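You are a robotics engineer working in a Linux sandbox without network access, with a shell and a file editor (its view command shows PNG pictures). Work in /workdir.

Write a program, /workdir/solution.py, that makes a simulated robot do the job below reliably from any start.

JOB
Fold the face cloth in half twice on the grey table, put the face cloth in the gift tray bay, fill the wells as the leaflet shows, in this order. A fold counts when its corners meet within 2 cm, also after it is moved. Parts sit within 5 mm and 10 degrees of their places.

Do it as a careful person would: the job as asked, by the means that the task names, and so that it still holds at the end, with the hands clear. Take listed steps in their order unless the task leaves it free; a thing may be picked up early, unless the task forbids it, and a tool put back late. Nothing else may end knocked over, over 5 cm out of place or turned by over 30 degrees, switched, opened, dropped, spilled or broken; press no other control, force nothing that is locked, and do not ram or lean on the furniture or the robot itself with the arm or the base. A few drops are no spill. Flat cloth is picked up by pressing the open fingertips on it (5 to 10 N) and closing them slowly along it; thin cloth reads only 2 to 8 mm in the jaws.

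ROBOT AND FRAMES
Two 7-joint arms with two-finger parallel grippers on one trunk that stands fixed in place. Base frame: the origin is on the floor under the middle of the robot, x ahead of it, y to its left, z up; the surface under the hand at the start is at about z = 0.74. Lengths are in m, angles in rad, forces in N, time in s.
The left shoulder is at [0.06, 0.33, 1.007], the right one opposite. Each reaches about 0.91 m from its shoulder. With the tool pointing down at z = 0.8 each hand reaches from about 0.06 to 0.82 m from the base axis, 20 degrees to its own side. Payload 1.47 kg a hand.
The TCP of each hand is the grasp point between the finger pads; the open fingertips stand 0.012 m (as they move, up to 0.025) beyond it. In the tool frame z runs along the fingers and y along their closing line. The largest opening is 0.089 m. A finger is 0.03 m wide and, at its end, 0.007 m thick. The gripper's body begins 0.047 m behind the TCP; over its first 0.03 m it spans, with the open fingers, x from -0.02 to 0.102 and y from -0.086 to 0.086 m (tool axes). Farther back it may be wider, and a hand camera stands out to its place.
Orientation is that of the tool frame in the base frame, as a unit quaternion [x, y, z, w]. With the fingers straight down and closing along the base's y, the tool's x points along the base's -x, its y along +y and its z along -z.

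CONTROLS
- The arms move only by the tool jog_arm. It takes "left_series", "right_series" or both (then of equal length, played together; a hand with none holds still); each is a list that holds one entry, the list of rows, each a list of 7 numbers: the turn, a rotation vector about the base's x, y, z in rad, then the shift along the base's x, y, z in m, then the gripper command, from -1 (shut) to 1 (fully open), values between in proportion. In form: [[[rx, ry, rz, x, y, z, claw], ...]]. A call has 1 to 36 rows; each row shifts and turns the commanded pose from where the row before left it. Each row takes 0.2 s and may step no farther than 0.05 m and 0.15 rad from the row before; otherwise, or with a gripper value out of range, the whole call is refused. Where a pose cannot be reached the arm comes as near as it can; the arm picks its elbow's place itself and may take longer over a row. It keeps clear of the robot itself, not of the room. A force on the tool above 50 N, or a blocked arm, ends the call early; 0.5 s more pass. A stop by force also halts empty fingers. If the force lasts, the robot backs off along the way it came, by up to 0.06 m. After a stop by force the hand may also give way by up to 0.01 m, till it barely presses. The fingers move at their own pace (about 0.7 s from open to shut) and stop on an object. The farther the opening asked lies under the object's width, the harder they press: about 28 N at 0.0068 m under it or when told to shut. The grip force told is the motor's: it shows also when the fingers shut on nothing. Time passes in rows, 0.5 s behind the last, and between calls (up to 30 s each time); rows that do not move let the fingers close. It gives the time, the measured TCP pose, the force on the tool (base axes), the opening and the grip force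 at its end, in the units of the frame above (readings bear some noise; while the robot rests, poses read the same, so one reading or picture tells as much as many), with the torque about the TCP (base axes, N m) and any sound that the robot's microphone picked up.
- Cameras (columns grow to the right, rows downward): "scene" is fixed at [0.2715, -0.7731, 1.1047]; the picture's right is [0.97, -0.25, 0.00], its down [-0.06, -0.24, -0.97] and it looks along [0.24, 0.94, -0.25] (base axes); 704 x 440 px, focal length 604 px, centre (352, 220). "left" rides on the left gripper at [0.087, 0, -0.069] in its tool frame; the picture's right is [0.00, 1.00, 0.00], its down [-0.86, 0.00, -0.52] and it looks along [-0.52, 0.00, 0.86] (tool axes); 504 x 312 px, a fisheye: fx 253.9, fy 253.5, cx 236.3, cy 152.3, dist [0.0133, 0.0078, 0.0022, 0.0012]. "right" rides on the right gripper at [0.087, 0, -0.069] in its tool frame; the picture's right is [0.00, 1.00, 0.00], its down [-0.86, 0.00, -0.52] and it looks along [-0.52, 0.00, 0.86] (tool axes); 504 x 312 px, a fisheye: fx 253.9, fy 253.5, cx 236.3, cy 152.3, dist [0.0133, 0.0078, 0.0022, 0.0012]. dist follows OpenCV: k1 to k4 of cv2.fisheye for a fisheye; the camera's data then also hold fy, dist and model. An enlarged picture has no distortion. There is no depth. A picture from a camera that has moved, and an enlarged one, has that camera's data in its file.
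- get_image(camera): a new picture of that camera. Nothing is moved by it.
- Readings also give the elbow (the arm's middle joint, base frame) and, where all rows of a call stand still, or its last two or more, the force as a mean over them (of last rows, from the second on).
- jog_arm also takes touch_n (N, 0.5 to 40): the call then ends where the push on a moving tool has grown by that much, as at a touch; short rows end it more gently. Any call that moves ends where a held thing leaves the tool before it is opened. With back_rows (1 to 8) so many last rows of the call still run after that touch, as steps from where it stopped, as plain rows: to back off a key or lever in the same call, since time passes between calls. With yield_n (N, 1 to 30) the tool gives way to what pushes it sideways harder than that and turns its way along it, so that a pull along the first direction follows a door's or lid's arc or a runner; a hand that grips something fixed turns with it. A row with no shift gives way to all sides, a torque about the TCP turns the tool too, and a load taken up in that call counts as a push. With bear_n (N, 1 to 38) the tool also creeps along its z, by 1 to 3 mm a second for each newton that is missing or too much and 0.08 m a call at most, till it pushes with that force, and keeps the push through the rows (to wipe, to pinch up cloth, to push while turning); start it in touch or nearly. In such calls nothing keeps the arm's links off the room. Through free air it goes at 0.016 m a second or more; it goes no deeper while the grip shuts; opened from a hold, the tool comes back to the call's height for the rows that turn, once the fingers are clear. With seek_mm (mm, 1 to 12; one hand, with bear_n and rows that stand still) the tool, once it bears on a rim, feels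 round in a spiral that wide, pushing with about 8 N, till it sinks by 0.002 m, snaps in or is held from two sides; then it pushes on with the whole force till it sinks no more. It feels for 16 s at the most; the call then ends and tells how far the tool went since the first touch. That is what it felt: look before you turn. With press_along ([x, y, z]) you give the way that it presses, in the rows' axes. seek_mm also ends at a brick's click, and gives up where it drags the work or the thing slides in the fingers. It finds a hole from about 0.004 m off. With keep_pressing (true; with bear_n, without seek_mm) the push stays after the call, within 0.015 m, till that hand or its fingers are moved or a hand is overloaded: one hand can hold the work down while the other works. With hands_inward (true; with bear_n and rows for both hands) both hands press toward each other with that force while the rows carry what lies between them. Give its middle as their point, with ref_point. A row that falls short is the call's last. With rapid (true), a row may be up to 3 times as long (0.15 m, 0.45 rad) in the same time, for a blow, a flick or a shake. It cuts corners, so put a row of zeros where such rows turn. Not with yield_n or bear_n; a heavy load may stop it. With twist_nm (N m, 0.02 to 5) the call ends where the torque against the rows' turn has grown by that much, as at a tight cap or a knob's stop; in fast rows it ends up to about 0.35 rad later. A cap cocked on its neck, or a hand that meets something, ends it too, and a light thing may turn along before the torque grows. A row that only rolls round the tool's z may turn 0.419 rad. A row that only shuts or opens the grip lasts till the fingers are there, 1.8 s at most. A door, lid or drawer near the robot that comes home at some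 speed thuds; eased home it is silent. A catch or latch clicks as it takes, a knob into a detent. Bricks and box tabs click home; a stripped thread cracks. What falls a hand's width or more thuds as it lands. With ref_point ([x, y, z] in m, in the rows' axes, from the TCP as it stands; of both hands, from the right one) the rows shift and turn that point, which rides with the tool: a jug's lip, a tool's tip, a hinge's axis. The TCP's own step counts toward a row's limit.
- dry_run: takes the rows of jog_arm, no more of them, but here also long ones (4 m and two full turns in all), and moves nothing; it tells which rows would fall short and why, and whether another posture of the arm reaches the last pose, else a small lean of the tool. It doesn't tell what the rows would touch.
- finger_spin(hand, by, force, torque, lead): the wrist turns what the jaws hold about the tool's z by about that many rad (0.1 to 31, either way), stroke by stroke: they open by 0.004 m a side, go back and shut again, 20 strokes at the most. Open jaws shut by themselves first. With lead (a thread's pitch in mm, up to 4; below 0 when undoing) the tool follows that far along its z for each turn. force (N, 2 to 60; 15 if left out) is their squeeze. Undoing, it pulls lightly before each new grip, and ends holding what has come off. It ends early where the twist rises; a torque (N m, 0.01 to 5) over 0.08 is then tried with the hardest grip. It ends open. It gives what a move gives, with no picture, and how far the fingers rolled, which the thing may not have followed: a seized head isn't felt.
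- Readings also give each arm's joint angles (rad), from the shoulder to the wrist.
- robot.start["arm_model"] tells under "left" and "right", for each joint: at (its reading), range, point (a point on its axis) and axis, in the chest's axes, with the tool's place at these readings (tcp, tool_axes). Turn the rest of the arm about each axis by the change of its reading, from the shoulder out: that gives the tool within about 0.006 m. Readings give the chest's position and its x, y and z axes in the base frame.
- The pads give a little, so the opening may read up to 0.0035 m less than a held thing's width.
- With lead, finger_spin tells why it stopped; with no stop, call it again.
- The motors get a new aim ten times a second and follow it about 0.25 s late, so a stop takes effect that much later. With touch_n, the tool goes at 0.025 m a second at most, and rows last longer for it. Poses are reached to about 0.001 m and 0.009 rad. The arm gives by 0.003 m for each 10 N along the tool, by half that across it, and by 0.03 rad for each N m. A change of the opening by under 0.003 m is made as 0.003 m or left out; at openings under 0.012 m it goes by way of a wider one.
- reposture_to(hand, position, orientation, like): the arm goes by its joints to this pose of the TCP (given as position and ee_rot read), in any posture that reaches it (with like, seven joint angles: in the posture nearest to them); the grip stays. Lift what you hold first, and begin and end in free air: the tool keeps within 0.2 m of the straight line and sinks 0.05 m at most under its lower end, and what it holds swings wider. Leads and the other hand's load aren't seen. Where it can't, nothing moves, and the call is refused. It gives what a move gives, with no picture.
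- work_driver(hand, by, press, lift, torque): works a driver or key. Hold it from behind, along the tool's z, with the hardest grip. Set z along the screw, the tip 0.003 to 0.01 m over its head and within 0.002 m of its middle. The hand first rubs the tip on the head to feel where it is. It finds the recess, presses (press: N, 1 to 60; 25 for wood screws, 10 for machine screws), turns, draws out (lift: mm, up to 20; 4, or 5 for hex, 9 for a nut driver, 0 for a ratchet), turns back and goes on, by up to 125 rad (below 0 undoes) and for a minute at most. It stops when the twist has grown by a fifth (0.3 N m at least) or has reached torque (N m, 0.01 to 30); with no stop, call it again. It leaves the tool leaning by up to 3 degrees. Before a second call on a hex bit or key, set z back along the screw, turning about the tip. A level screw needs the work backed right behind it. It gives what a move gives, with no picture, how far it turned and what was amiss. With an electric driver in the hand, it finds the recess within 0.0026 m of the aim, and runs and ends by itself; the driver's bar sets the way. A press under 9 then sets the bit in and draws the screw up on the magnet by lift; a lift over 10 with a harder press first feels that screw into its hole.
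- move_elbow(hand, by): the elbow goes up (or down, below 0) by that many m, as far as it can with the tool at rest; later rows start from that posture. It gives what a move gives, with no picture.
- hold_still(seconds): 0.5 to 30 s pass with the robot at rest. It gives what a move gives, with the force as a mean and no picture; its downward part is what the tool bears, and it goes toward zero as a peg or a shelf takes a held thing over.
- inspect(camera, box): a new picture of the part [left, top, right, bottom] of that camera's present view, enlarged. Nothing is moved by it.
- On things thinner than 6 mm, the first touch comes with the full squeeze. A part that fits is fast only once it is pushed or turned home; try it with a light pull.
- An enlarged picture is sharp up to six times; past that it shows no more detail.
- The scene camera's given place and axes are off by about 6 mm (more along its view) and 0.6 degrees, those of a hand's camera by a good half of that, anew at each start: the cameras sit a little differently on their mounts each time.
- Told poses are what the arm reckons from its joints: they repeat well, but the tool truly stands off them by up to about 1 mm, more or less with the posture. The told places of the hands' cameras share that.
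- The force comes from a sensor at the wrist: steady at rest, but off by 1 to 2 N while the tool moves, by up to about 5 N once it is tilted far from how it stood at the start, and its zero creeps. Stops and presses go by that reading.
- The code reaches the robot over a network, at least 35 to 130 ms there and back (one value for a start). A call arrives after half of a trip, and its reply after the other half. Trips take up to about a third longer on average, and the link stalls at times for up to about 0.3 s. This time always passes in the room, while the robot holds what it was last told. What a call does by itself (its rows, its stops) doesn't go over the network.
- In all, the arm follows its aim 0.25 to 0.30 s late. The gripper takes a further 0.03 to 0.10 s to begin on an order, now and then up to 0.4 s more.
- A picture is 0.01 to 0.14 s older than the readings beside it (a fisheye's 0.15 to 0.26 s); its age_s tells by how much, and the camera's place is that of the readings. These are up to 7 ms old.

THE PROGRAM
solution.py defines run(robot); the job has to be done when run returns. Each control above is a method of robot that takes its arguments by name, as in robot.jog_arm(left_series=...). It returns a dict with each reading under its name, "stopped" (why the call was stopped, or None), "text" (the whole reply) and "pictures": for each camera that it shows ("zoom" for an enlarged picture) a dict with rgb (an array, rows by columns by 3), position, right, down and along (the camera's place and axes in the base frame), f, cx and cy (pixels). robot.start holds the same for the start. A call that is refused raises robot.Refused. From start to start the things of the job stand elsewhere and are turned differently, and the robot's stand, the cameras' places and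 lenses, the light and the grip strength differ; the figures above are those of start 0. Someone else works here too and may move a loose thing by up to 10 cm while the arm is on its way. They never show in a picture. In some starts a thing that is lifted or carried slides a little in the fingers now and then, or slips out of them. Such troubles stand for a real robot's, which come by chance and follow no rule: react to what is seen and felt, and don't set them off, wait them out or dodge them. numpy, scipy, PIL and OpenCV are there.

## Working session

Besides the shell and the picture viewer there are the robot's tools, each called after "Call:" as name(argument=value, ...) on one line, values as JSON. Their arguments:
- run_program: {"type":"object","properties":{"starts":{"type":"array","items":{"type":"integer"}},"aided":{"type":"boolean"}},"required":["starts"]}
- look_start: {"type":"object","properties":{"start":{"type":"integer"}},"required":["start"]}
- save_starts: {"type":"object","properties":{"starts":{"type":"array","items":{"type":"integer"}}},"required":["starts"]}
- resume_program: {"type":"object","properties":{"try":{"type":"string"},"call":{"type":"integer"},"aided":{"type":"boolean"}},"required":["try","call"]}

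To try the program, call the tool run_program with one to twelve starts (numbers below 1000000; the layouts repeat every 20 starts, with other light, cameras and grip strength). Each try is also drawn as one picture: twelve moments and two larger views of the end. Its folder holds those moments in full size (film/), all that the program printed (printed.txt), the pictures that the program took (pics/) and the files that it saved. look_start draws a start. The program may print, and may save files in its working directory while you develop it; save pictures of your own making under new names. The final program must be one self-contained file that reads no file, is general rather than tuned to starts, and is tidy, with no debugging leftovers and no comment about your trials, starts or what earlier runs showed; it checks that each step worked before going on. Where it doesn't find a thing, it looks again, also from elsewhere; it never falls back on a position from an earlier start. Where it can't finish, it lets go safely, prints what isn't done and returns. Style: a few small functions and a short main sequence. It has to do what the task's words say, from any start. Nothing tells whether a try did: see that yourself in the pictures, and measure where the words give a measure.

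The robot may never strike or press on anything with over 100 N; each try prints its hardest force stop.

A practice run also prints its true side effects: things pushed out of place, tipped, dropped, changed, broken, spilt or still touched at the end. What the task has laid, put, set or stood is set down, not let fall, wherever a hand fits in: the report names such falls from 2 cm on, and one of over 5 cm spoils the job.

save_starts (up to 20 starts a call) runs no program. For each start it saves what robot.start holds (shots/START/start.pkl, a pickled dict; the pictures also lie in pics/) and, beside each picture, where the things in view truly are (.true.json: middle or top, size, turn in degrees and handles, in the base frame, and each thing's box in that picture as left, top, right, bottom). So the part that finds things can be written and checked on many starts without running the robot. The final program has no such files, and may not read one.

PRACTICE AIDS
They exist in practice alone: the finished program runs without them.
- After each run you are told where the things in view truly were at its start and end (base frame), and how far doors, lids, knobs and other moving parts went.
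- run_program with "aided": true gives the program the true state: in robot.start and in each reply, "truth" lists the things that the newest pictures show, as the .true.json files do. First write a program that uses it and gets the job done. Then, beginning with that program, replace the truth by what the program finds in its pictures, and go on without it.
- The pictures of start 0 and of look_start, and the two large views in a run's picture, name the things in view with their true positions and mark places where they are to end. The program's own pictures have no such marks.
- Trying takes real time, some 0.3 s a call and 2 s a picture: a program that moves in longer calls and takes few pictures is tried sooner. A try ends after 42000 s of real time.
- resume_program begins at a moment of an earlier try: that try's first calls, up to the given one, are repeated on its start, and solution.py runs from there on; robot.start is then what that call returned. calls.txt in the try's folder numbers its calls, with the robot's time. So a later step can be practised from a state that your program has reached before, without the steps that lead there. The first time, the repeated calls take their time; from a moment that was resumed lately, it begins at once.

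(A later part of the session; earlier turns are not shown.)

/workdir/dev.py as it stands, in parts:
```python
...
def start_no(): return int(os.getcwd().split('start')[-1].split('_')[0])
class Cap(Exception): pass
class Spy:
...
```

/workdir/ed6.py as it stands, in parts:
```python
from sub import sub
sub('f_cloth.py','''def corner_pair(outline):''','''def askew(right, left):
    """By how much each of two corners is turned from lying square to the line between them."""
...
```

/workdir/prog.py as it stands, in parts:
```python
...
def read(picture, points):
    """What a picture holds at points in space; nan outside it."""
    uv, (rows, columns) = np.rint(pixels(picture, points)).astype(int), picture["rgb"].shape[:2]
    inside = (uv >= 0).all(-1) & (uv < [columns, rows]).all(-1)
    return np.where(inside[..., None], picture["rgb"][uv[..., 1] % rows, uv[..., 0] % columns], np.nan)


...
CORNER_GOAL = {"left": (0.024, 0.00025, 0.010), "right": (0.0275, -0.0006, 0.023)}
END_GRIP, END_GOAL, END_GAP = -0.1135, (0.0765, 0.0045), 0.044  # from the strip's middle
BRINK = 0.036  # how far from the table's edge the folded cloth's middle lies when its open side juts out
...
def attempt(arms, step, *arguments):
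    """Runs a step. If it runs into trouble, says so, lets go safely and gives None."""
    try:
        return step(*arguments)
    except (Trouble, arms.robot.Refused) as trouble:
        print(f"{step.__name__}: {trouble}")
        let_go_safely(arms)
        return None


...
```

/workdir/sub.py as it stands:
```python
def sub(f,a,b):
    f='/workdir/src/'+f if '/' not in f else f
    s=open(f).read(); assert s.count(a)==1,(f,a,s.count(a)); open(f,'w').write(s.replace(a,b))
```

Call:
run_program(starts=[0,1,6,7,9,12,15,16,18], aided=true)

```text
start 0: the program crashed; ended at 8 s after 5 calls; force stops 0; side effects: none; picture: runs/034_start0/film.png
truly, at the start (base frame, m): face cloth middle [0.56, 0.334, 0.76], its own corners [[0.576, 0.407, 0.743], [0.504, 0.344, 0.743], [0.536, 0.193, 0.743], [0.662, 0.394, 0.744]], 36% lying open; grey table top [0.709, 0.311, 0.74], turned -90.0 degrees; gift tray bay top [0.626, 0.091, 0.744], turned -90.0 degrees; yellow guest soap middle [0.447, 0.114, 0.752], turned 146.0 degrees; orange guest soap middle [0.39, 0.038, 0.752], turned 7.0 degrees; red guest soap middle [0.371, 0.165, 0.752], turned -144.0 degrees; purple guest soap middle [0.429, -0.128, 0.752], turned -21.0 degrees; blue guest soap middle [0.405, -0.046, 0.752], turned -168.0 degrees; green guest soap middle [0.49, -0.047, 0.752], turned 87.0 degrees; bath oil vial middle [0.432, 0.182, 0.774], turned 108.0 degrees; bath oil vial middle [0.367, -0.132, 0.774], turned -144.0 degrees; lip balm stick middle [0.492, 0.181, 0.772], turned 75.0 degrees; lip balm stick middle [0.473, 0.042, 0.772], turned -123.0 degrees; lip balm stick middle [0.347, -0.022, 0.772], turned 83.0 degrees; gift tray middle [0.626, 0.013, 0.752], turned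 -90.0 degrees; yellow soap strip middle [0.599, -0.236, 0.747], turned -1.0 degrees
truly, at the end (base frame, m): face cloth middle [0.56, 0.334, 0.76], its own corners [[0.576, 0.407, 0.743], [0.504, 0.344, 0.743], [0.536, 0.193, 0.743], [0.662, 0.394, 0.744]], 36% lying open; grey table top [0.709, 0.311, 0.74], turned -90.0 degrees; gift tray bay top [0.626, 0.091, 0.744], turned -90.0 degrees; yellow guest soap middle [0.447, 0.114, 0.752], turned 146.0 degrees; orange guest soap middle [0.39, 0.038, 0.752], turned 7.0 degrees; red guest soap middle [0.371, 0.165, 0.752], turned -144.0 degrees; purple guest soap middle [0.429, -0.128, 0.752], turned -21.0 degrees; blue guest soap middle [0.405, -0.046, 0.752], turned -168.0 degrees; green guest soap middle [0.49, -0.047, 0.752], turned 87.0 degrees; bath oil vial middle [0.432, 0.182, 0.774], turned 108.0 degrees; bath oil vial middle [0.367, -0.132, 0.774], turned -144.0 degrees; lip balm stick middle [0.492, 0.181, 0.772], turned 75.0 degrees; lip balm stick middle [0.473, 0.042, 0.772], turned -123.0 degrees; lip balm stick middle [0.347, -0.022, 0.772], turned 83.0 degrees; gift tray middle [0.626, 0.013, 0.752], turned -90.0 degrees; yellow soap strip middle [0.599, -0.236, 0.747], turned -1.0 degrees
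Traceback (most recent call last):
  File "solution.py", line 10, in run
    r=arms.picture('right',np.array(t[0]['centre']),.16)
                                    ~^^^
IndexError: list index out of range

start 1: the program ran to its end; ended at 14 s after 10 calls; force stops 0; side effects: none; picture: runs/034_start1/film.png
truly, at the start (base frame, m): face cloth middle [0.66, 0.234, 0.76], its own corners [[0.676, 0.307, 0.743], [0.604, 0.244, 0.743], [0.636, 0.093, 0.743], [0.762, 0.294, 0.744]], 36% lying open; grey table top [0.809, 0.211, 0.74], turned -90.0 degrees; gift tray bay top [0.726, -0.009, 0.744], turned -90.0 degrees; yellow guest soap middle [0.579, 0.034, 0.752], turned 156.0 degrees; orange guest soap middle [0.525, -0.276, 0.752], turned 79.0 degrees; red guest soap middle [0.568, 0.101, 0.752], turned -31.0 degrees; purple guest soap middle [0.497, 0.105, 0.752], turned -23.0 degrees; blue guest soap middle [0.516, -0.14, 0.752], turned 87.0 degrees; green guest soap middle [0.54, -0.044, 0.752], turned -143.0 degrees; bath oil vial middle [0.569, -0.222, 0.774], turned 165.0 degrees; bath oil vial middle [0.47, -0.245, 0.774], turned 148.0 degrees; lip balm stick middle [0.568, -0.128, 0.772], turned 81.0 degrees; lip balm stick middle [0.463, -0.183, 0.772], turned -126.0 degrees; lip balm stick middle [0.463, -0.071, 0.772], turned 82.0 degrees; yellow soap strip middle [0.699, -0.336, 0.747], turned -1.0 degrees; purple soap strip middle [0.699, -0.379, 0.747], turned 0.0 degrees
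truly, at the end (base frame, m): face cloth middle [0.66, 0.234, 0.76], its own corners [[0.676, 0.307, 0.743], [0.604, 0.244, 0.743], [0.636, 0.093, 0.743], [0.762, 0.294, 0.744]], 36% lying open; grey table top [0.809, 0.211, 0.74], turned -90.0 degrees; gift tray bay top [0.726, -0.009, 0.744], turned -90.0 degrees; yellow guest soap middle [0.579, 0.034, 0.752], turned 156.0 degrees; orange guest soap middle [0.525, -0.276, 0.752], turned 79.0 degrees; red guest soap middle [0.568, 0.101, 0.752], turned -31.0 degrees; purple guest soap middle [0.497, 0.105, 0.752], turned -23.0 degrees; blue guest soap middle [0.516, -0.14, 0.752], turned 87.0 degrees; green guest soap middle [0.54, -0.044, 0.752], turned -143.0 degrees; bath oil vial middle [0.569, -0.222, 0.774], turned 165.0 degrees; bath oil vial middle [0.47, -0.245, 0.774], turned 148.0 degrees; lip balm stick middle [0.568, -0.128, 0.772], turned 81.0 degrees; lip balm stick middle [0.463, -0.183, 0.772], turned -126.0 degrees; lip balm stick middle [0.463, -0.071, 0.772], turned 82.0 degrees; gift tray middle [0.726, -0.087, 0.752], turned -90.0 degrees; gift leaflet middle [0.965, 0.047, 0.873], turned -85.0 degrees

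start 6: the program crashed; ended at 8 s after 5 calls; force stops 0; side effects: none; picture: runs/034_start6/film.png
truly, at the start (base frame, m): face cloth middle [0.66, 0.334, 0.76], its own corners [[0.676, 0.407, 0.743], [0.604, 0.344, 0.743], [0.636, 0.193, 0.743], [0.762, 0.394, 0.744]], 36% lying open; grey table top [0.809, 0.311, 0.74], turned -90.0 degrees; gift tray bay top [0.726, 0.091, 0.744], turned -90.0 degrees; yellow guest soap middle [0.476, 0.134, 0.752], turned 97.0 degrees; orange guest soap middle [0.54, 0.046, 0.752], turned -81.0 degrees; red guest soap middle [0.571, 0.127, 0.752], turned -24.0 degrees; purple guest soap middle [0.586, -0.137, 0.752], turned -163.0 degrees; blue guest soap middle [0.459, -0.03, 0.752], turned 6.0 degrees; green guest soap middle [0.557, -0.02, 0.752], turned -103.0 degrees; bath oil vial middle [0.53, -0.085, 0.774], turned 2.0 degrees; bath oil vial middle [0.457, -0.141, 0.774], turned 156.0 degrees; lip balm stick middle [0.555, 0.197, 0.772], turned 36.0 degrees; lip balm stick middle [0.511, -0.165, 0.772], turned -50.0 degrees; lip balm stick middle [0.462, 0.083, 0.772], turned -50.0 degrees; gift tray middle [0.726, 0.013, 0.752], turned -90.0 degrees
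truly, at the end (base frame, m): face cloth middle [0.66, 0.334, 0.76], its own corners [[0.676, 0.407, 0.743], [0.604, 0.344, 0.743], [0.636, 0.193, 0.743], [0.762, 0.394, 0.744]], 36% lying open; grey table top [0.809, 0.311, 0.74], turned -90.0 degrees; gift tray bay top [0.726, 0.091, 0.744], turned -90.0 degrees; yellow guest soap middle [0.476, 0.134, 0.752], turned 97.0 degrees; orange guest soap middle [0.54, 0.046, 0.752], turned -81.0 degrees; red guest soap middle [0.571, 0.127, 0.752], turned -24.0 degrees; purple guest soap middle [0.586, -0.137, 0.752], turned -163.0 degrees; blue guest soap middle [0.459, -0.03, 0.752], turned 6.0 degrees; green guest soap middle [0.557, -0.02, 0.752], turned -103.0 degrees; bath oil vial middle [0.53, -0.085, 0.774], turned 2.0 degrees; bath oil vial middle [0.457, -0.141, 0.774], turned 156.0 degrees; lip balm stick middle [0.555, 0.197, 0.772], turned 36.0 degrees; lip balm stick middle [0.511, -0.165, 0.772], turned -50.0 degrees; lip balm stick middle [0.462, 0.083, 0.772], turned -50.0 degrees; gift tray middle [0.726, 0.013, 0.752], turned -90.0 degrees; yellow soap strip middle [0.699, -0.236, 0.747], turned -1.0 degrees
Traceback (most recent call last):
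  File "solution.py", line 10, in run
    r=arms.picture('right',np.array(t[0]['centre']),.16)
                                    ~^^^
IndexError: list index out of range

start 7: the program crashed; ended at 14 s after 8 calls; force stops 0; side effects: none; picture: runs/034_start7/film.png
truly, at the start (base frame, m): face cloth middle [0.56, 0.284, 0.76], its own corners [[0.576, 0.357, 0.743], [0.504, 0.294, 0.743], [0.536, 0.143, 0.743], [0.662, 0.344, 0.744]], 36% lying open; grey table top [0.709, 0.261, 0.74], turned -90.0 degrees; gift tray bay top [0.626, 0.041, 0.744], turned -90.0 degrees; yellow guest soap middle [0.475, 0.143, 0.752], turned -92.0 degrees; orange guest soap middle [0.374, -0.003, 0.752], turned -148.0 degrees; red guest soap middle [0.407, 0.144, 0.752], turned 48.0 degrees; purple guest soap middle [0.473, -0.158, 0.752], turned 107.0 degrees; blue guest soap middle [0.41, -0.125, 0.752], turned 88.0 degrees; green guest soap middle [0.479, 0.007, 0.752], turned 90.0 degrees; bath oil vial middle [0.424, 0.071, 0.774], turned -85.0 degrees; bath oil vial middle [0.365, -0.183, 0.774], turned 40.0 degrees; lip balm stick middle [0.459, -0.042, 0.772], turned 154.0 degrees; lip balm stick middle [0.43, 0.016, 0.772], turned -109.0 degrees; lip balm stick middle [0.4, -0.076, 0.772], turned 54.0 degrees; yellow soap strip middle [0.599, -0.286, 0.747], turned -1.0 degrees; purple soap strip middle [0.599, -0.33, 0.747], turned 0.0 degrees
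truly, at the end (base frame, m): face cloth middle [0.56, 0.284, 0.76], its own corners [[0.576, 0.357, 0.743], [0.504, 0.294, 0.743], [0.536, 0.143, 0.743], [0.662, 0.344, 0.744]], 36% lying open; grey table top [0.709, 0.261, 0.74], turned -90.0 degrees; gift tray bay top [0.626, 0.041, 0.744], turned -90.0 degrees; yellow guest soap middle [0.475, 0.143, 0.752], turned -92.0 degrees; orange guest soap middle [0.374, -0.003, 0.752], turned -148.0 degrees; red guest soap middle [0.407, 0.144, 0.752], turned 48.0 degrees; purple guest soap middle [0.473, -0.158, 0.752], turned 107.0 degrees; blue guest soap middle [0.41, -0.125, 0.752], turned 88.0 degrees; green guest soap middle [0.479, 0.007, 0.752], turned 90.0 degrees; bath oil vial middle [0.424, 0.071, 0.774], turned -85.0 degrees; bath oil vial middle [0.365, -0.183, 0.774], turned 40.0 degrees; lip balm stick middle [0.459, -0.042, 0.772], turned 154.0 degrees; lip balm stick middle [0.43, 0.016, 0.772], turned -109.0 degrees; lip balm stick middle [0.4, -0.076, 0.772], turned 54.0 degrees; gift tray middle [0.626, -0.037, 0.752], turned -90.0 degrees; yellow soap strip middle [0.599, -0.286, 0.747], turned -1.0 degrees
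Traceback (most recent call last):
  File "solution.py", line 10, in run
    r=arms.picture('right',np.array(t[0]['centre']),.16)
                                    ~^^^
IndexError: list index out of range

start 9: the program crashed; ended at 8 s after 5 calls; force stops 0; side effects: none; picture: runs/034_start9/film.png
truly, at the start (base frame, m): face cloth middle [0.56, 0.284, 0.76], its own corners [[0.576, 0.357, 0.743], [0.504, 0.294, 0.743], [0.536, 0.143, 0.743], [0.662, 0.344, 0.744]], 36% lying open; grey table top [0.709, 0.261, 0.74], turned -90.0 degrees; gift tray bay top [0.626, 0.041, 0.744], turned -90.0 degrees; yellow guest soap middle [0.485, 0.047, 0.752], turned 71.0 degrees; orange guest soap middle [0.379, -0.011, 0.752], turned -50.0 degrees; red guest soap middle [0.346, 0.123, 0.752], turned 153.0 degrees; purple guest soap middle [0.48, -0.149, 0.752], turned -2.0 degrees; blue guest soap middle [0.412, -0.16, 0.752], turned 104.0 degrees; green guest soap middle [0.423, -0.085, 0.752], turned -86.0 degrees; bath oil vial middle [0.419, 0.132, 0.774], turned 90.0 degrees; bath oil vial middle [0.351, -0.117, 0.774], turned -85.0 degrees; lip balm stick middle [0.486, 0.152, 0.772], turned -148.0 degrees; lip balm stick middle [0.472, 0.104, 0.772], turned -137.0 degrees; lip balm stick middle [0.478, -0.075, 0.772], turned 31.0 degrees; gift tray middle [0.626, -0.037, 0.752], turned -90.0 degrees; yellow soap strip middle [0.599, -0.286, 0.747], turned -1.0 degrees
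truly, at the end (base frame, m): face cloth middle [0.56, 0.284, 0.76], its own corners [[0.576, 0.357, 0.743], [0.504, 0.294, 0.743], [0.536, 0.143, 0.743], [0.662, 0.344, 0.744]], 36% lying open; grey table top [0.709, 0.261, 0.74], turned -90.0 degrees; gift tray bay top [0.626, 0.041, 0.744], turned -90.0 degrees; yellow guest soap middle [0.485, 0.047, 0.752], turned 71.0 degrees; orange guest soap middle [0.379, -0.011, 0.752], turned -50.0 degrees; red guest soap middle [0.346, 0.123, 0.752], turned 153.0 degrees; purple guest soap middle [0.48, -0.149, 0.752], turned -2.0 degrees; blue guest soap middle [0.412, -0.16, 0.752], turned 104.0 degrees; green guest soap middle [0.423, -0.085, 0.752], turned -86.0 degrees; bath oil vial middle [0.419, 0.132, 0.774], turned 90.0 degrees; bath oil vial middle [0.351, -0.117, 0.774], turned -85.0 degrees; lip balm stick middle [0.486, 0.152, 0.772], turned -148.0 degrees; lip balm stick middle [0.472, 0.104, 0.772], turned -137.0 degrees; lip balm stick middle [0.478, -0.075, 0.772], turned 31.0 degrees; gift tray middle [0.626, -0.037, 0.752], turned -90.0 degrees; yellow soap strip middle [0.599, -0.286, 0.747], turned -1.0 degrees
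Traceback (most recent call last):
  File "solution.py", line 10, in run
    r=arms.picture('right',np.array(t[0]['centre']),.16)
                                    ~^^^
IndexError: list index out of range

start 12: the program crashed; ended at 13 s after 8 calls; force stops 0; side effects: none; picture: runs/034_start12/film.png
truly, at the start (base frame, m): face cloth middle [0.56, 0.234, 0.76], its own corners [[0.576, 0.307, 0.743], [0.504, 0.244, 0.743], [0.536, 0.093, 0.743], [0.662, 0.294, 0.744]], 36% lying open; grey table top [0.709, 0.211, 0.74], turned -90.0 degrees; gift tray bay top [0.626, -0.009, 0.744], turned -90.0 degrees; yellow guest soap middle [0.473, 0.093, 0.752], turned 48.0 degrees; orange guest soap middle [0.435, -0.038, 0.752], turned 85.0 degrees; red guest soap middle [0.399, 0.079, 0.752], turned 90.0 degrees; purple guest soap middle [0.446, 0.02, 0.752], turned 174.0 degrees; blue guest soap middle [0.392, -0.149, 0.752], turned -87.0 degrees; green guest soap middle [0.478, -0.152, 0.752], turned 115.0 degrees; bath oil vial middle [0.363, -0.008, 0.774], turned 147.0 degrees; bath oil vial middle [0.445, -0.232, 0.774], turned -108.0 degrees; lip balm stick middle [0.351, 0.077, 0.772], turned -33.0 degrees; lip balm stick middle [0.378, -0.235, 0.772], turned -155.0 degrees; lip balm stick middle [0.362, -0.101, 0.772], turned 166.0 degrees; gift tray middle [0.626, -0.087, 0.752], turned -90.0 degrees; yellow soap strip middle [0.599, -0.336, 0.747], turned -1.0 degrees
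truly, at the end (base frame, m): face cloth middle [0.56, 0.234, 0.76], its own corners [[0.576, 0.307, 0.743], [0.504, 0.244, 0.743], [0.536, 0.093, 0.743], [0.662, 0.294, 0.744]], 36% lying open; grey table top [0.709, 0.211, 0.74], turned -90.0 degrees; gift tray bay top [0.626, -0.009, 0.744], turned -90.0 degrees; yellow guest soap middle [0.473, 0.093, 0.752], turned 48.0 degrees; orange guest soap middle [0.435, -0.038, 0.752], turned 85.0 degrees; red guest soap middle [0.399, 0.079, 0.752], turned 90.0 degrees; purple guest soap middle [0.446, 0.02, 0.752], turned 174.0 degrees; blue guest soap middle [0.392, -0.149, 0.752], turned -87.0 degrees; green guest soap middle [0.478, -0.152, 0.752], turned 115.0 degrees; bath oil vial middle [0.363, -0.008, 0.774], turned 147.0 degrees; bath oil vial middle [0.445, -0.232, 0.774], turned -108.0 degrees; lip balm stick middle [0.351, 0.077, 0.772], turned -33.0 degrees; lip balm stick middle [0.378, -0.235, 0.772], turned -155.0 degrees; lip balm stick middle [0.362, -0.101, 0.772], turned 166.0 degrees; gift tray middle [0.626, -0.087, 0.752], turned -90.0 degrees; yellow soap strip middle [0.599, -0.336, 0.747], turned -1.0 degrees
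Traceback (most recent call last):
  File "solution.py", line 10, in run
    r=arms.picture('right',np.array(t[0]['centre']),.16)
                                    ~^^^
IndexError: list index out of range

start 15: the program ran to its end; ended at 10 s after 7 calls; force stops 0; side effects: none; picture: runs/034_start15/film.png
truly, at the start (base frame, m): face cloth middle [0.56, 0.284, 0.76], its own corners [[0.576, 0.357, 0.743], [0.504, 0.294, 0.743], [0.536, 0.143, 0.743], [0.662, 0.344, 0.744]], 36% lying open; grey table top [0.709, 0.261, 0.74], turned -90.0 degrees; gift tray bay top [0.626, 0.041, 0.744], turned -90.0 degrees; yellow guest soap middle [0.436, 0.114, 0.752], turned -92.0 degrees; orange guest soap middle [0.381, 0.009, 0.752], turned 97.0 degrees; red guest soap middle [0.373, 0.128, 0.752], turned -113.0 degrees; purple guest soap middle [0.439, -0.138, 0.752], turned -89.0 degrees; blue guest soap middle [0.476, -0.201, 0.752], turned -173.0 degrees; green guest soap middle [0.418, -0.078, 0.752], turned 107.0 degrees; bath oil vial middle [0.416, 0.06, 0.774], turned -106.0 degrees; bath oil vial middle [0.368, -0.139, 0.774], turned -1.0 degrees; lip balm stick middle [0.487, 0.057, 0.772], turned 60.0 degrees; lip balm stick middle [0.363, -0.044, 0.772], turned 47.0 degrees; lip balm stick middle [0.455, 0.016, 0.772], turned 103.0 degrees; gift tray middle [0.626, -0.037, 0.752], turned -90.0 degrees; yellow soap strip middle [0.599, -0.286, 0.747], turned -1.0 degrees
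truly, at the end (base frame, m): face cloth middle [0.56, 0.284, 0.76], its own corners [[0.576, 0.357, 0.743], [0.504, 0.294, 0.743], [0.536, 0.143, 0.743], [0.662, 0.344, 0.744]], 36% lying open; grey table top [0.709, 0.261, 0.74], turned -90.0 degrees; gift tray bay top [0.626, 0.041, 0.744], turned -90.0 degrees; yellow guest soap middle [0.436, 0.114, 0.752], turned -92.0 degrees; orange guest soap middle [0.381, 0.009, 0.752], turned 97.0 degrees; red guest soap middle [0.373, 0.128, 0.752], turned -113.0 degrees; purple guest soap middle [0.439, -0.138, 0.752], turned -89.0 degrees; blue guest soap middle [0.476, -0.201, 0.752], turned -173.0 degrees; green guest soap middle [0.418, -0.078, 0.752], turned 107.0 degrees; bath oil vial middle [0.416, 0.06, 0.774], turned -106.0 degrees; bath oil vial middle [0.368, -0.139, 0.774], turned -1.0 degrees; lip balm stick middle [0.487, 0.057, 0.772], turned 60.0 degrees; lip balm stick middle [0.363, -0.044, 0.772], turned 47.0 degrees; lip balm stick middle [0.455, 0.016, 0.772], turned 103.0 degrees; gift tray middle [0.626, -0.037, 0.752], turned -90.0 degrees; gift leaflet middle [0.876, 0.016, 0.873], turned -88.0 degrees

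start 16: the program crashed; ended at 16 s after 8 calls; force stops 0; side effects: none; picture: runs/034_start16/film.png
truly, at the start (base frame, m): face cloth middle [0.51, 0.334, 0.76], its own corners [[0.526, 0.407, 0.743], [0.454, 0.344, 0.743], [0.486, 0.193, 0.743], [0.612, 0.394, 0.744]], 36% lying open; grey table top [0.659, 0.311, 0.74], turned -90.0 degrees; gift tray bay top [0.576, 0.091, 0.744], turned -90.0 degrees; yellow guest soap middle [0.423, 0.162, 0.752], turned -26.0 degrees; orange guest soap middle [0.419, 0.073, 0.752], turned 154.0 degrees; red guest soap middle [0.346, 0.123, 0.752], turned 100.0 degrees; purple guest soap middle [0.43, -0.136, 0.752], turned 94.0 degrees; blue guest soap middle [0.327, -0.055, 0.752], turned -40.0 degrees; green guest soap middle [0.329, -0.128, 0.752], turned -83.0 degrees; bath oil vial middle [0.3, 0.176, 0.774], turned -123.0 degrees; bath oil vial middle [0.441, -0.059, 0.774], turned -50.0 degrees; lip balm stick middle [0.385, -0.019, 0.772], turned 168.0 degrees; lip balm stick middle [0.363, 0.037, 0.772], turned -24.0 degrees; lip balm stick middle [0.313, 0.002, 0.772], turned -119.0 degrees; yellow soap strip middle [0.549, -0.236, 0.747], turned -1.0 degrees; purple soap strip middle [0.549, -0.28, 0.747], turned 0.0 degrees
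truly, at the end (base frame, m): face cloth middle [0.51, 0.334, 0.76], its own corners [[0.526, 0.407, 0.743], [0.454, 0.344, 0.743], [0.486, 0.193, 0.743], [0.612, 0.394, 0.744]], 36% lying open; grey table top [0.659, 0.311, 0.74], turned -90.0 degrees; gift tray bay top [0.576, 0.091, 0.744], turned -90.0 degrees; yellow guest soap middle [0.423, 0.162, 0.752], turned -26.0 degrees; orange guest soap middle [0.419, 0.073, 0.752], turned 154.0 degrees; red guest soap middle [0.346, 0.123, 0.752], turned 100.0 degrees; purple guest soap middle [0.43, -0.136, 0.752], turned 94.0 degrees; blue guest soap middle [0.327, -0.055, 0.752], turned -40.0 degrees; green guest soap middle [0.329, -0.128, 0.752], turned -83.0 degrees; bath oil vial middle [0.3, 0.176, 0.774], turned -123.0 degrees; bath oil vial middle [0.441, -0.059, 0.774], turned -50.0 degrees; lip balm stick middle [0.385, -0.019, 0.772], turned 168.0 degrees; lip balm stick middle [0.363, 0.037, 0.772], turned -24.0 degrees; lip balm stick middle [0.313, 0.002, 0.772], turned -119.0 degrees; gift tray middle [0.576, 0.013, 0.752], turned -90.0 degrees; yellow soap strip middle [0.549, -0.236, 0.747], turned -1.0 degrees
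Traceback (most recent call last):
  File "solution.py", line 10, in run
    r=arms.picture('right',np.array(t[0]['centre']),.16)
                                    ~^^^
IndexError: list index out of range

start 18: the program crashed; ended at 8 s after 5 calls; force stops 0; side effects: none; picture: runs/034_start18/film.png
truly, at the start (base frame, m): face cloth middle [0.56, 0.334, 0.76], its own corners [[0.576, 0.407, 0.743], [0.504, 0.344, 0.743], [0.536, 0.193, 0.743], [0.662, 0.394, 0.744]], 36% lying open; grey table top [0.709, 0.311, 0.74], turned -90.0 degrees; gift tray bay top [0.626, 0.091, 0.744], turned -90.0 degrees; yellow guest soap middle [0.472, 0.128, 0.752], turned -129.0 degrees; orange guest soap middle [0.379, 0.057, 0.752], turned -59.0 degrees; red guest soap middle [0.378, 0.182, 0.752], turned 89.0 degrees; purple guest soap middle [0.451, -0.14, 0.752], turned -117.0 degrees; blue guest soap middle [0.434, -0.07, 0.752], turned -180.0 degrees; green guest soap middle [0.447, -0.007, 0.752], turned -47.0 degrees; bath oil vial middle [0.405, 0.122, 0.774], turned -147.0 degrees; bath oil vial middle [0.375, -0.002, 0.774], turned 105.0 degrees; lip balm stick middle [0.359, -0.089, 0.772], turned -5.0 degrees; lip balm stick middle [0.468, 0.18, 0.772], turned 84.0 degrees; lip balm stick middle [0.381, -0.044, 0.772], turned 85.0 degrees; yellow soap strip middle [0.599, -0.236, 0.747], turned -1.0 degrees; purple soap strip middle [0.599, -0.28, 0.747], turned 0.0 degrees
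truly, at the end (base frame, m): face cloth middle [0.56, 0.334, 0.76], its own corners [[0.576, 0.407, 0.743], [0.504, 0.344, 0.743], [0.536, 0.193, 0.743], [0.662, 0.394, 0.744]], 36% lying open; grey table top [0.709, 0.311, 0.74], turned -90.0 degrees; gift tray bay top [0.626, 0.091, 0.744], turned -90.0 degrees; yellow guest soap middle [0.472, 0.128, 0.752], turned -129.0 degrees; orange guest soap middle [0.379, 0.057, 0.752], turned -59.0 degrees; red guest soap middle [0.378, 0.182, 0.752], turned 89.0 degrees; purple guest soap middle [0.451, -0.14, 0.752], turned -117.0 degrees; blue guest soap middle [0.434, -0.07, 0.752], turned -180.0 degrees; green guest soap middle [0.447, -0.007, 0.752], turned -47.0 degrees; bath oil vial middle [0.405, 0.122, 0.774], turned -147.0 degrees; bath oil vial middle [0.375, -0.002, 0.774], turned 105.0 degrees; lip balm stick middle [0.359, -0.089, 0.772], turned -5.0 degrees; lip balm stick middle [0.468, 0.18, 0.772], turned 84.0 degrees; lip balm stick middle [0.381, -0.044, 0.772], turned 85.0 degrees; gift tray middle [0.626, 0.013, 0.752], turned -90.0 degrees; yellow soap strip middle [0.599, -0.236, 0.747], turned -1.0 degrees
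Traceback (most recent call last):
  File "solution.py", line 10, in run
    r=arms.picture('right',np.array(t[0]['centre']),.16)
                                    ~^^^
IndexError: list index out of range
```

```bash
cd /workdir; ls runs/034_start0/pics; python - <<'E'
import cv2,glob,numpy as np
ims=[]
for s in (0,1,6,7,9,12,15,16,18):
    f=sorted(glob.glob('runs/034_start%d/pics/*zoom*.png'%s))[0]
    im=cv2.resize(cv2.imread(f),(560,420)); cv2.putText(im,str(s),(5,25),0,.8,(0,0,255),2); ims.append(im)
cv2.imwrite('v/a.png',np.vstack([np.hstack(ims[i:i+3]) for i in (0,3,6)]))
E
```

```text
000_left.json
000_left.png
000_right.json
000_right.png
000_scene.json
000_scene.png
005_zoom.json
005_zoom.png
006_right.json
006_right.png
```

View /workdir/v/a.png

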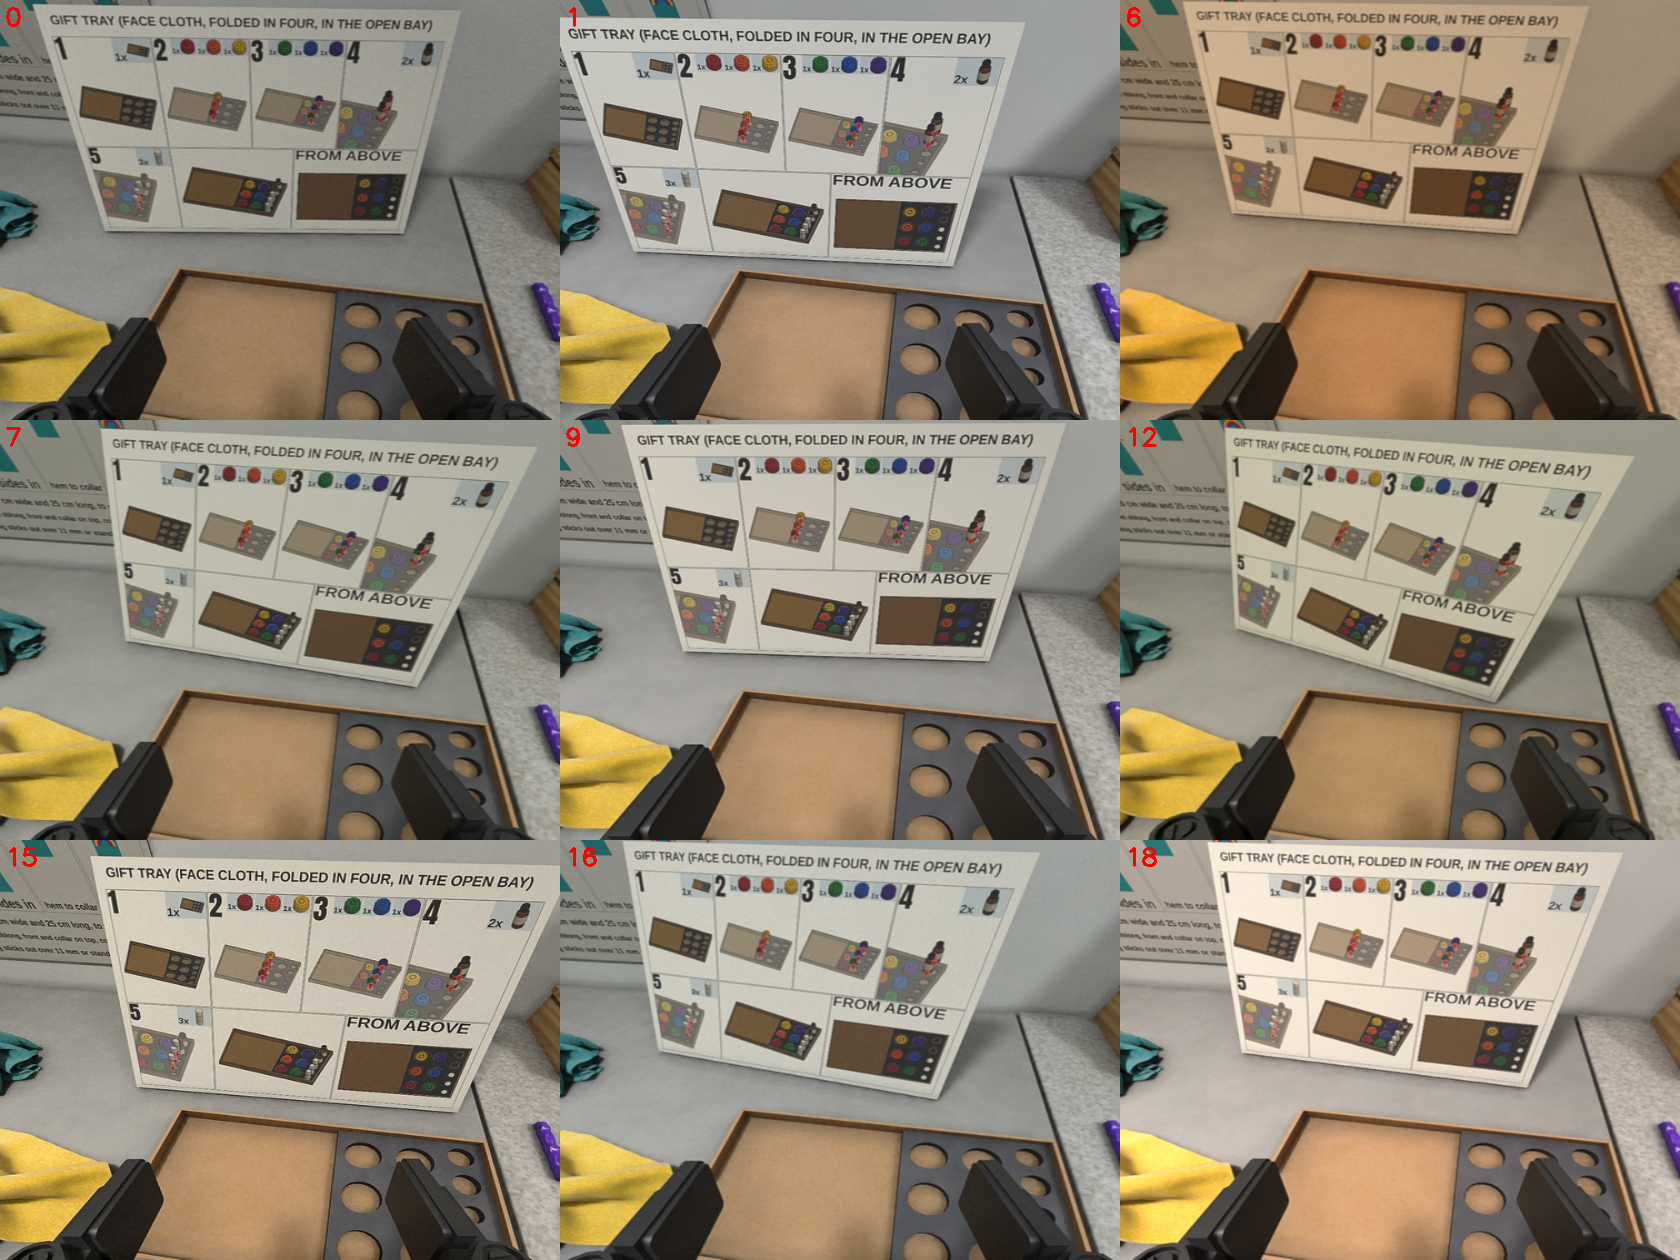

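```bash
cd /workdir; cat > ed7.py <<'E'
from sub import sub
sub('f_cloth.py','(0.0765, 0.0045)','(0.078, 0.0035)')
sub('z_main.py','''    """Runs a step. If it runs into trouble, says so, lets go safely and gives None."""
    try:
        return step(*arguments)
    except (Trouble, arms.robot.Refused) as trouble:''','''    """Runs a step. If it runs into trouble of any kind, says so, lets go safely and gives None."""
    try:
        return step(*arguments)
    except Exception as trouble:''')
E
python ed7.py; sed -i 's/^class Cap(Exception)/class Cap(BaseException)/' dev.py; sh build.sh; cp prog.py solution.py
python -m pyflakes prog.py 2>&1 | head; awk 'length>135{print FILENAME": "FNR": "length}' prog.py
python - <<'E'
import ast,re
src=open('/workdir/prog.py').read(); t=ast.parse(src)
names=[n.name for n in ast.walk(t) if isinstance(n,(ast.FunctionDef,ast.ClassDef))]+[x.id for n in t.body if isinstance(n,ast.Assign) for tg in n.targets for x in ast.walk(tg) if isinstance(x,ast.Name)]
print('unused',[n for n in names if len(re.findall(r'\b'+n+r'\b',src))<2], len(src.splitlines()))
print([l for l in src.splitlines() if re.search(r'open\(|pickle|truth|start \d|run \d',l)])
E
cp prog.py final_035.py
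```

```text
python3.13: No module named pyflakes
prog.py: 670: 142
prog.py: 706: 138
prog.py: 1201: 137
prog.py: 1364: 143
prog.py: 1462: 139
prog.py: 1487: 141
unused [] 1595
[]
```

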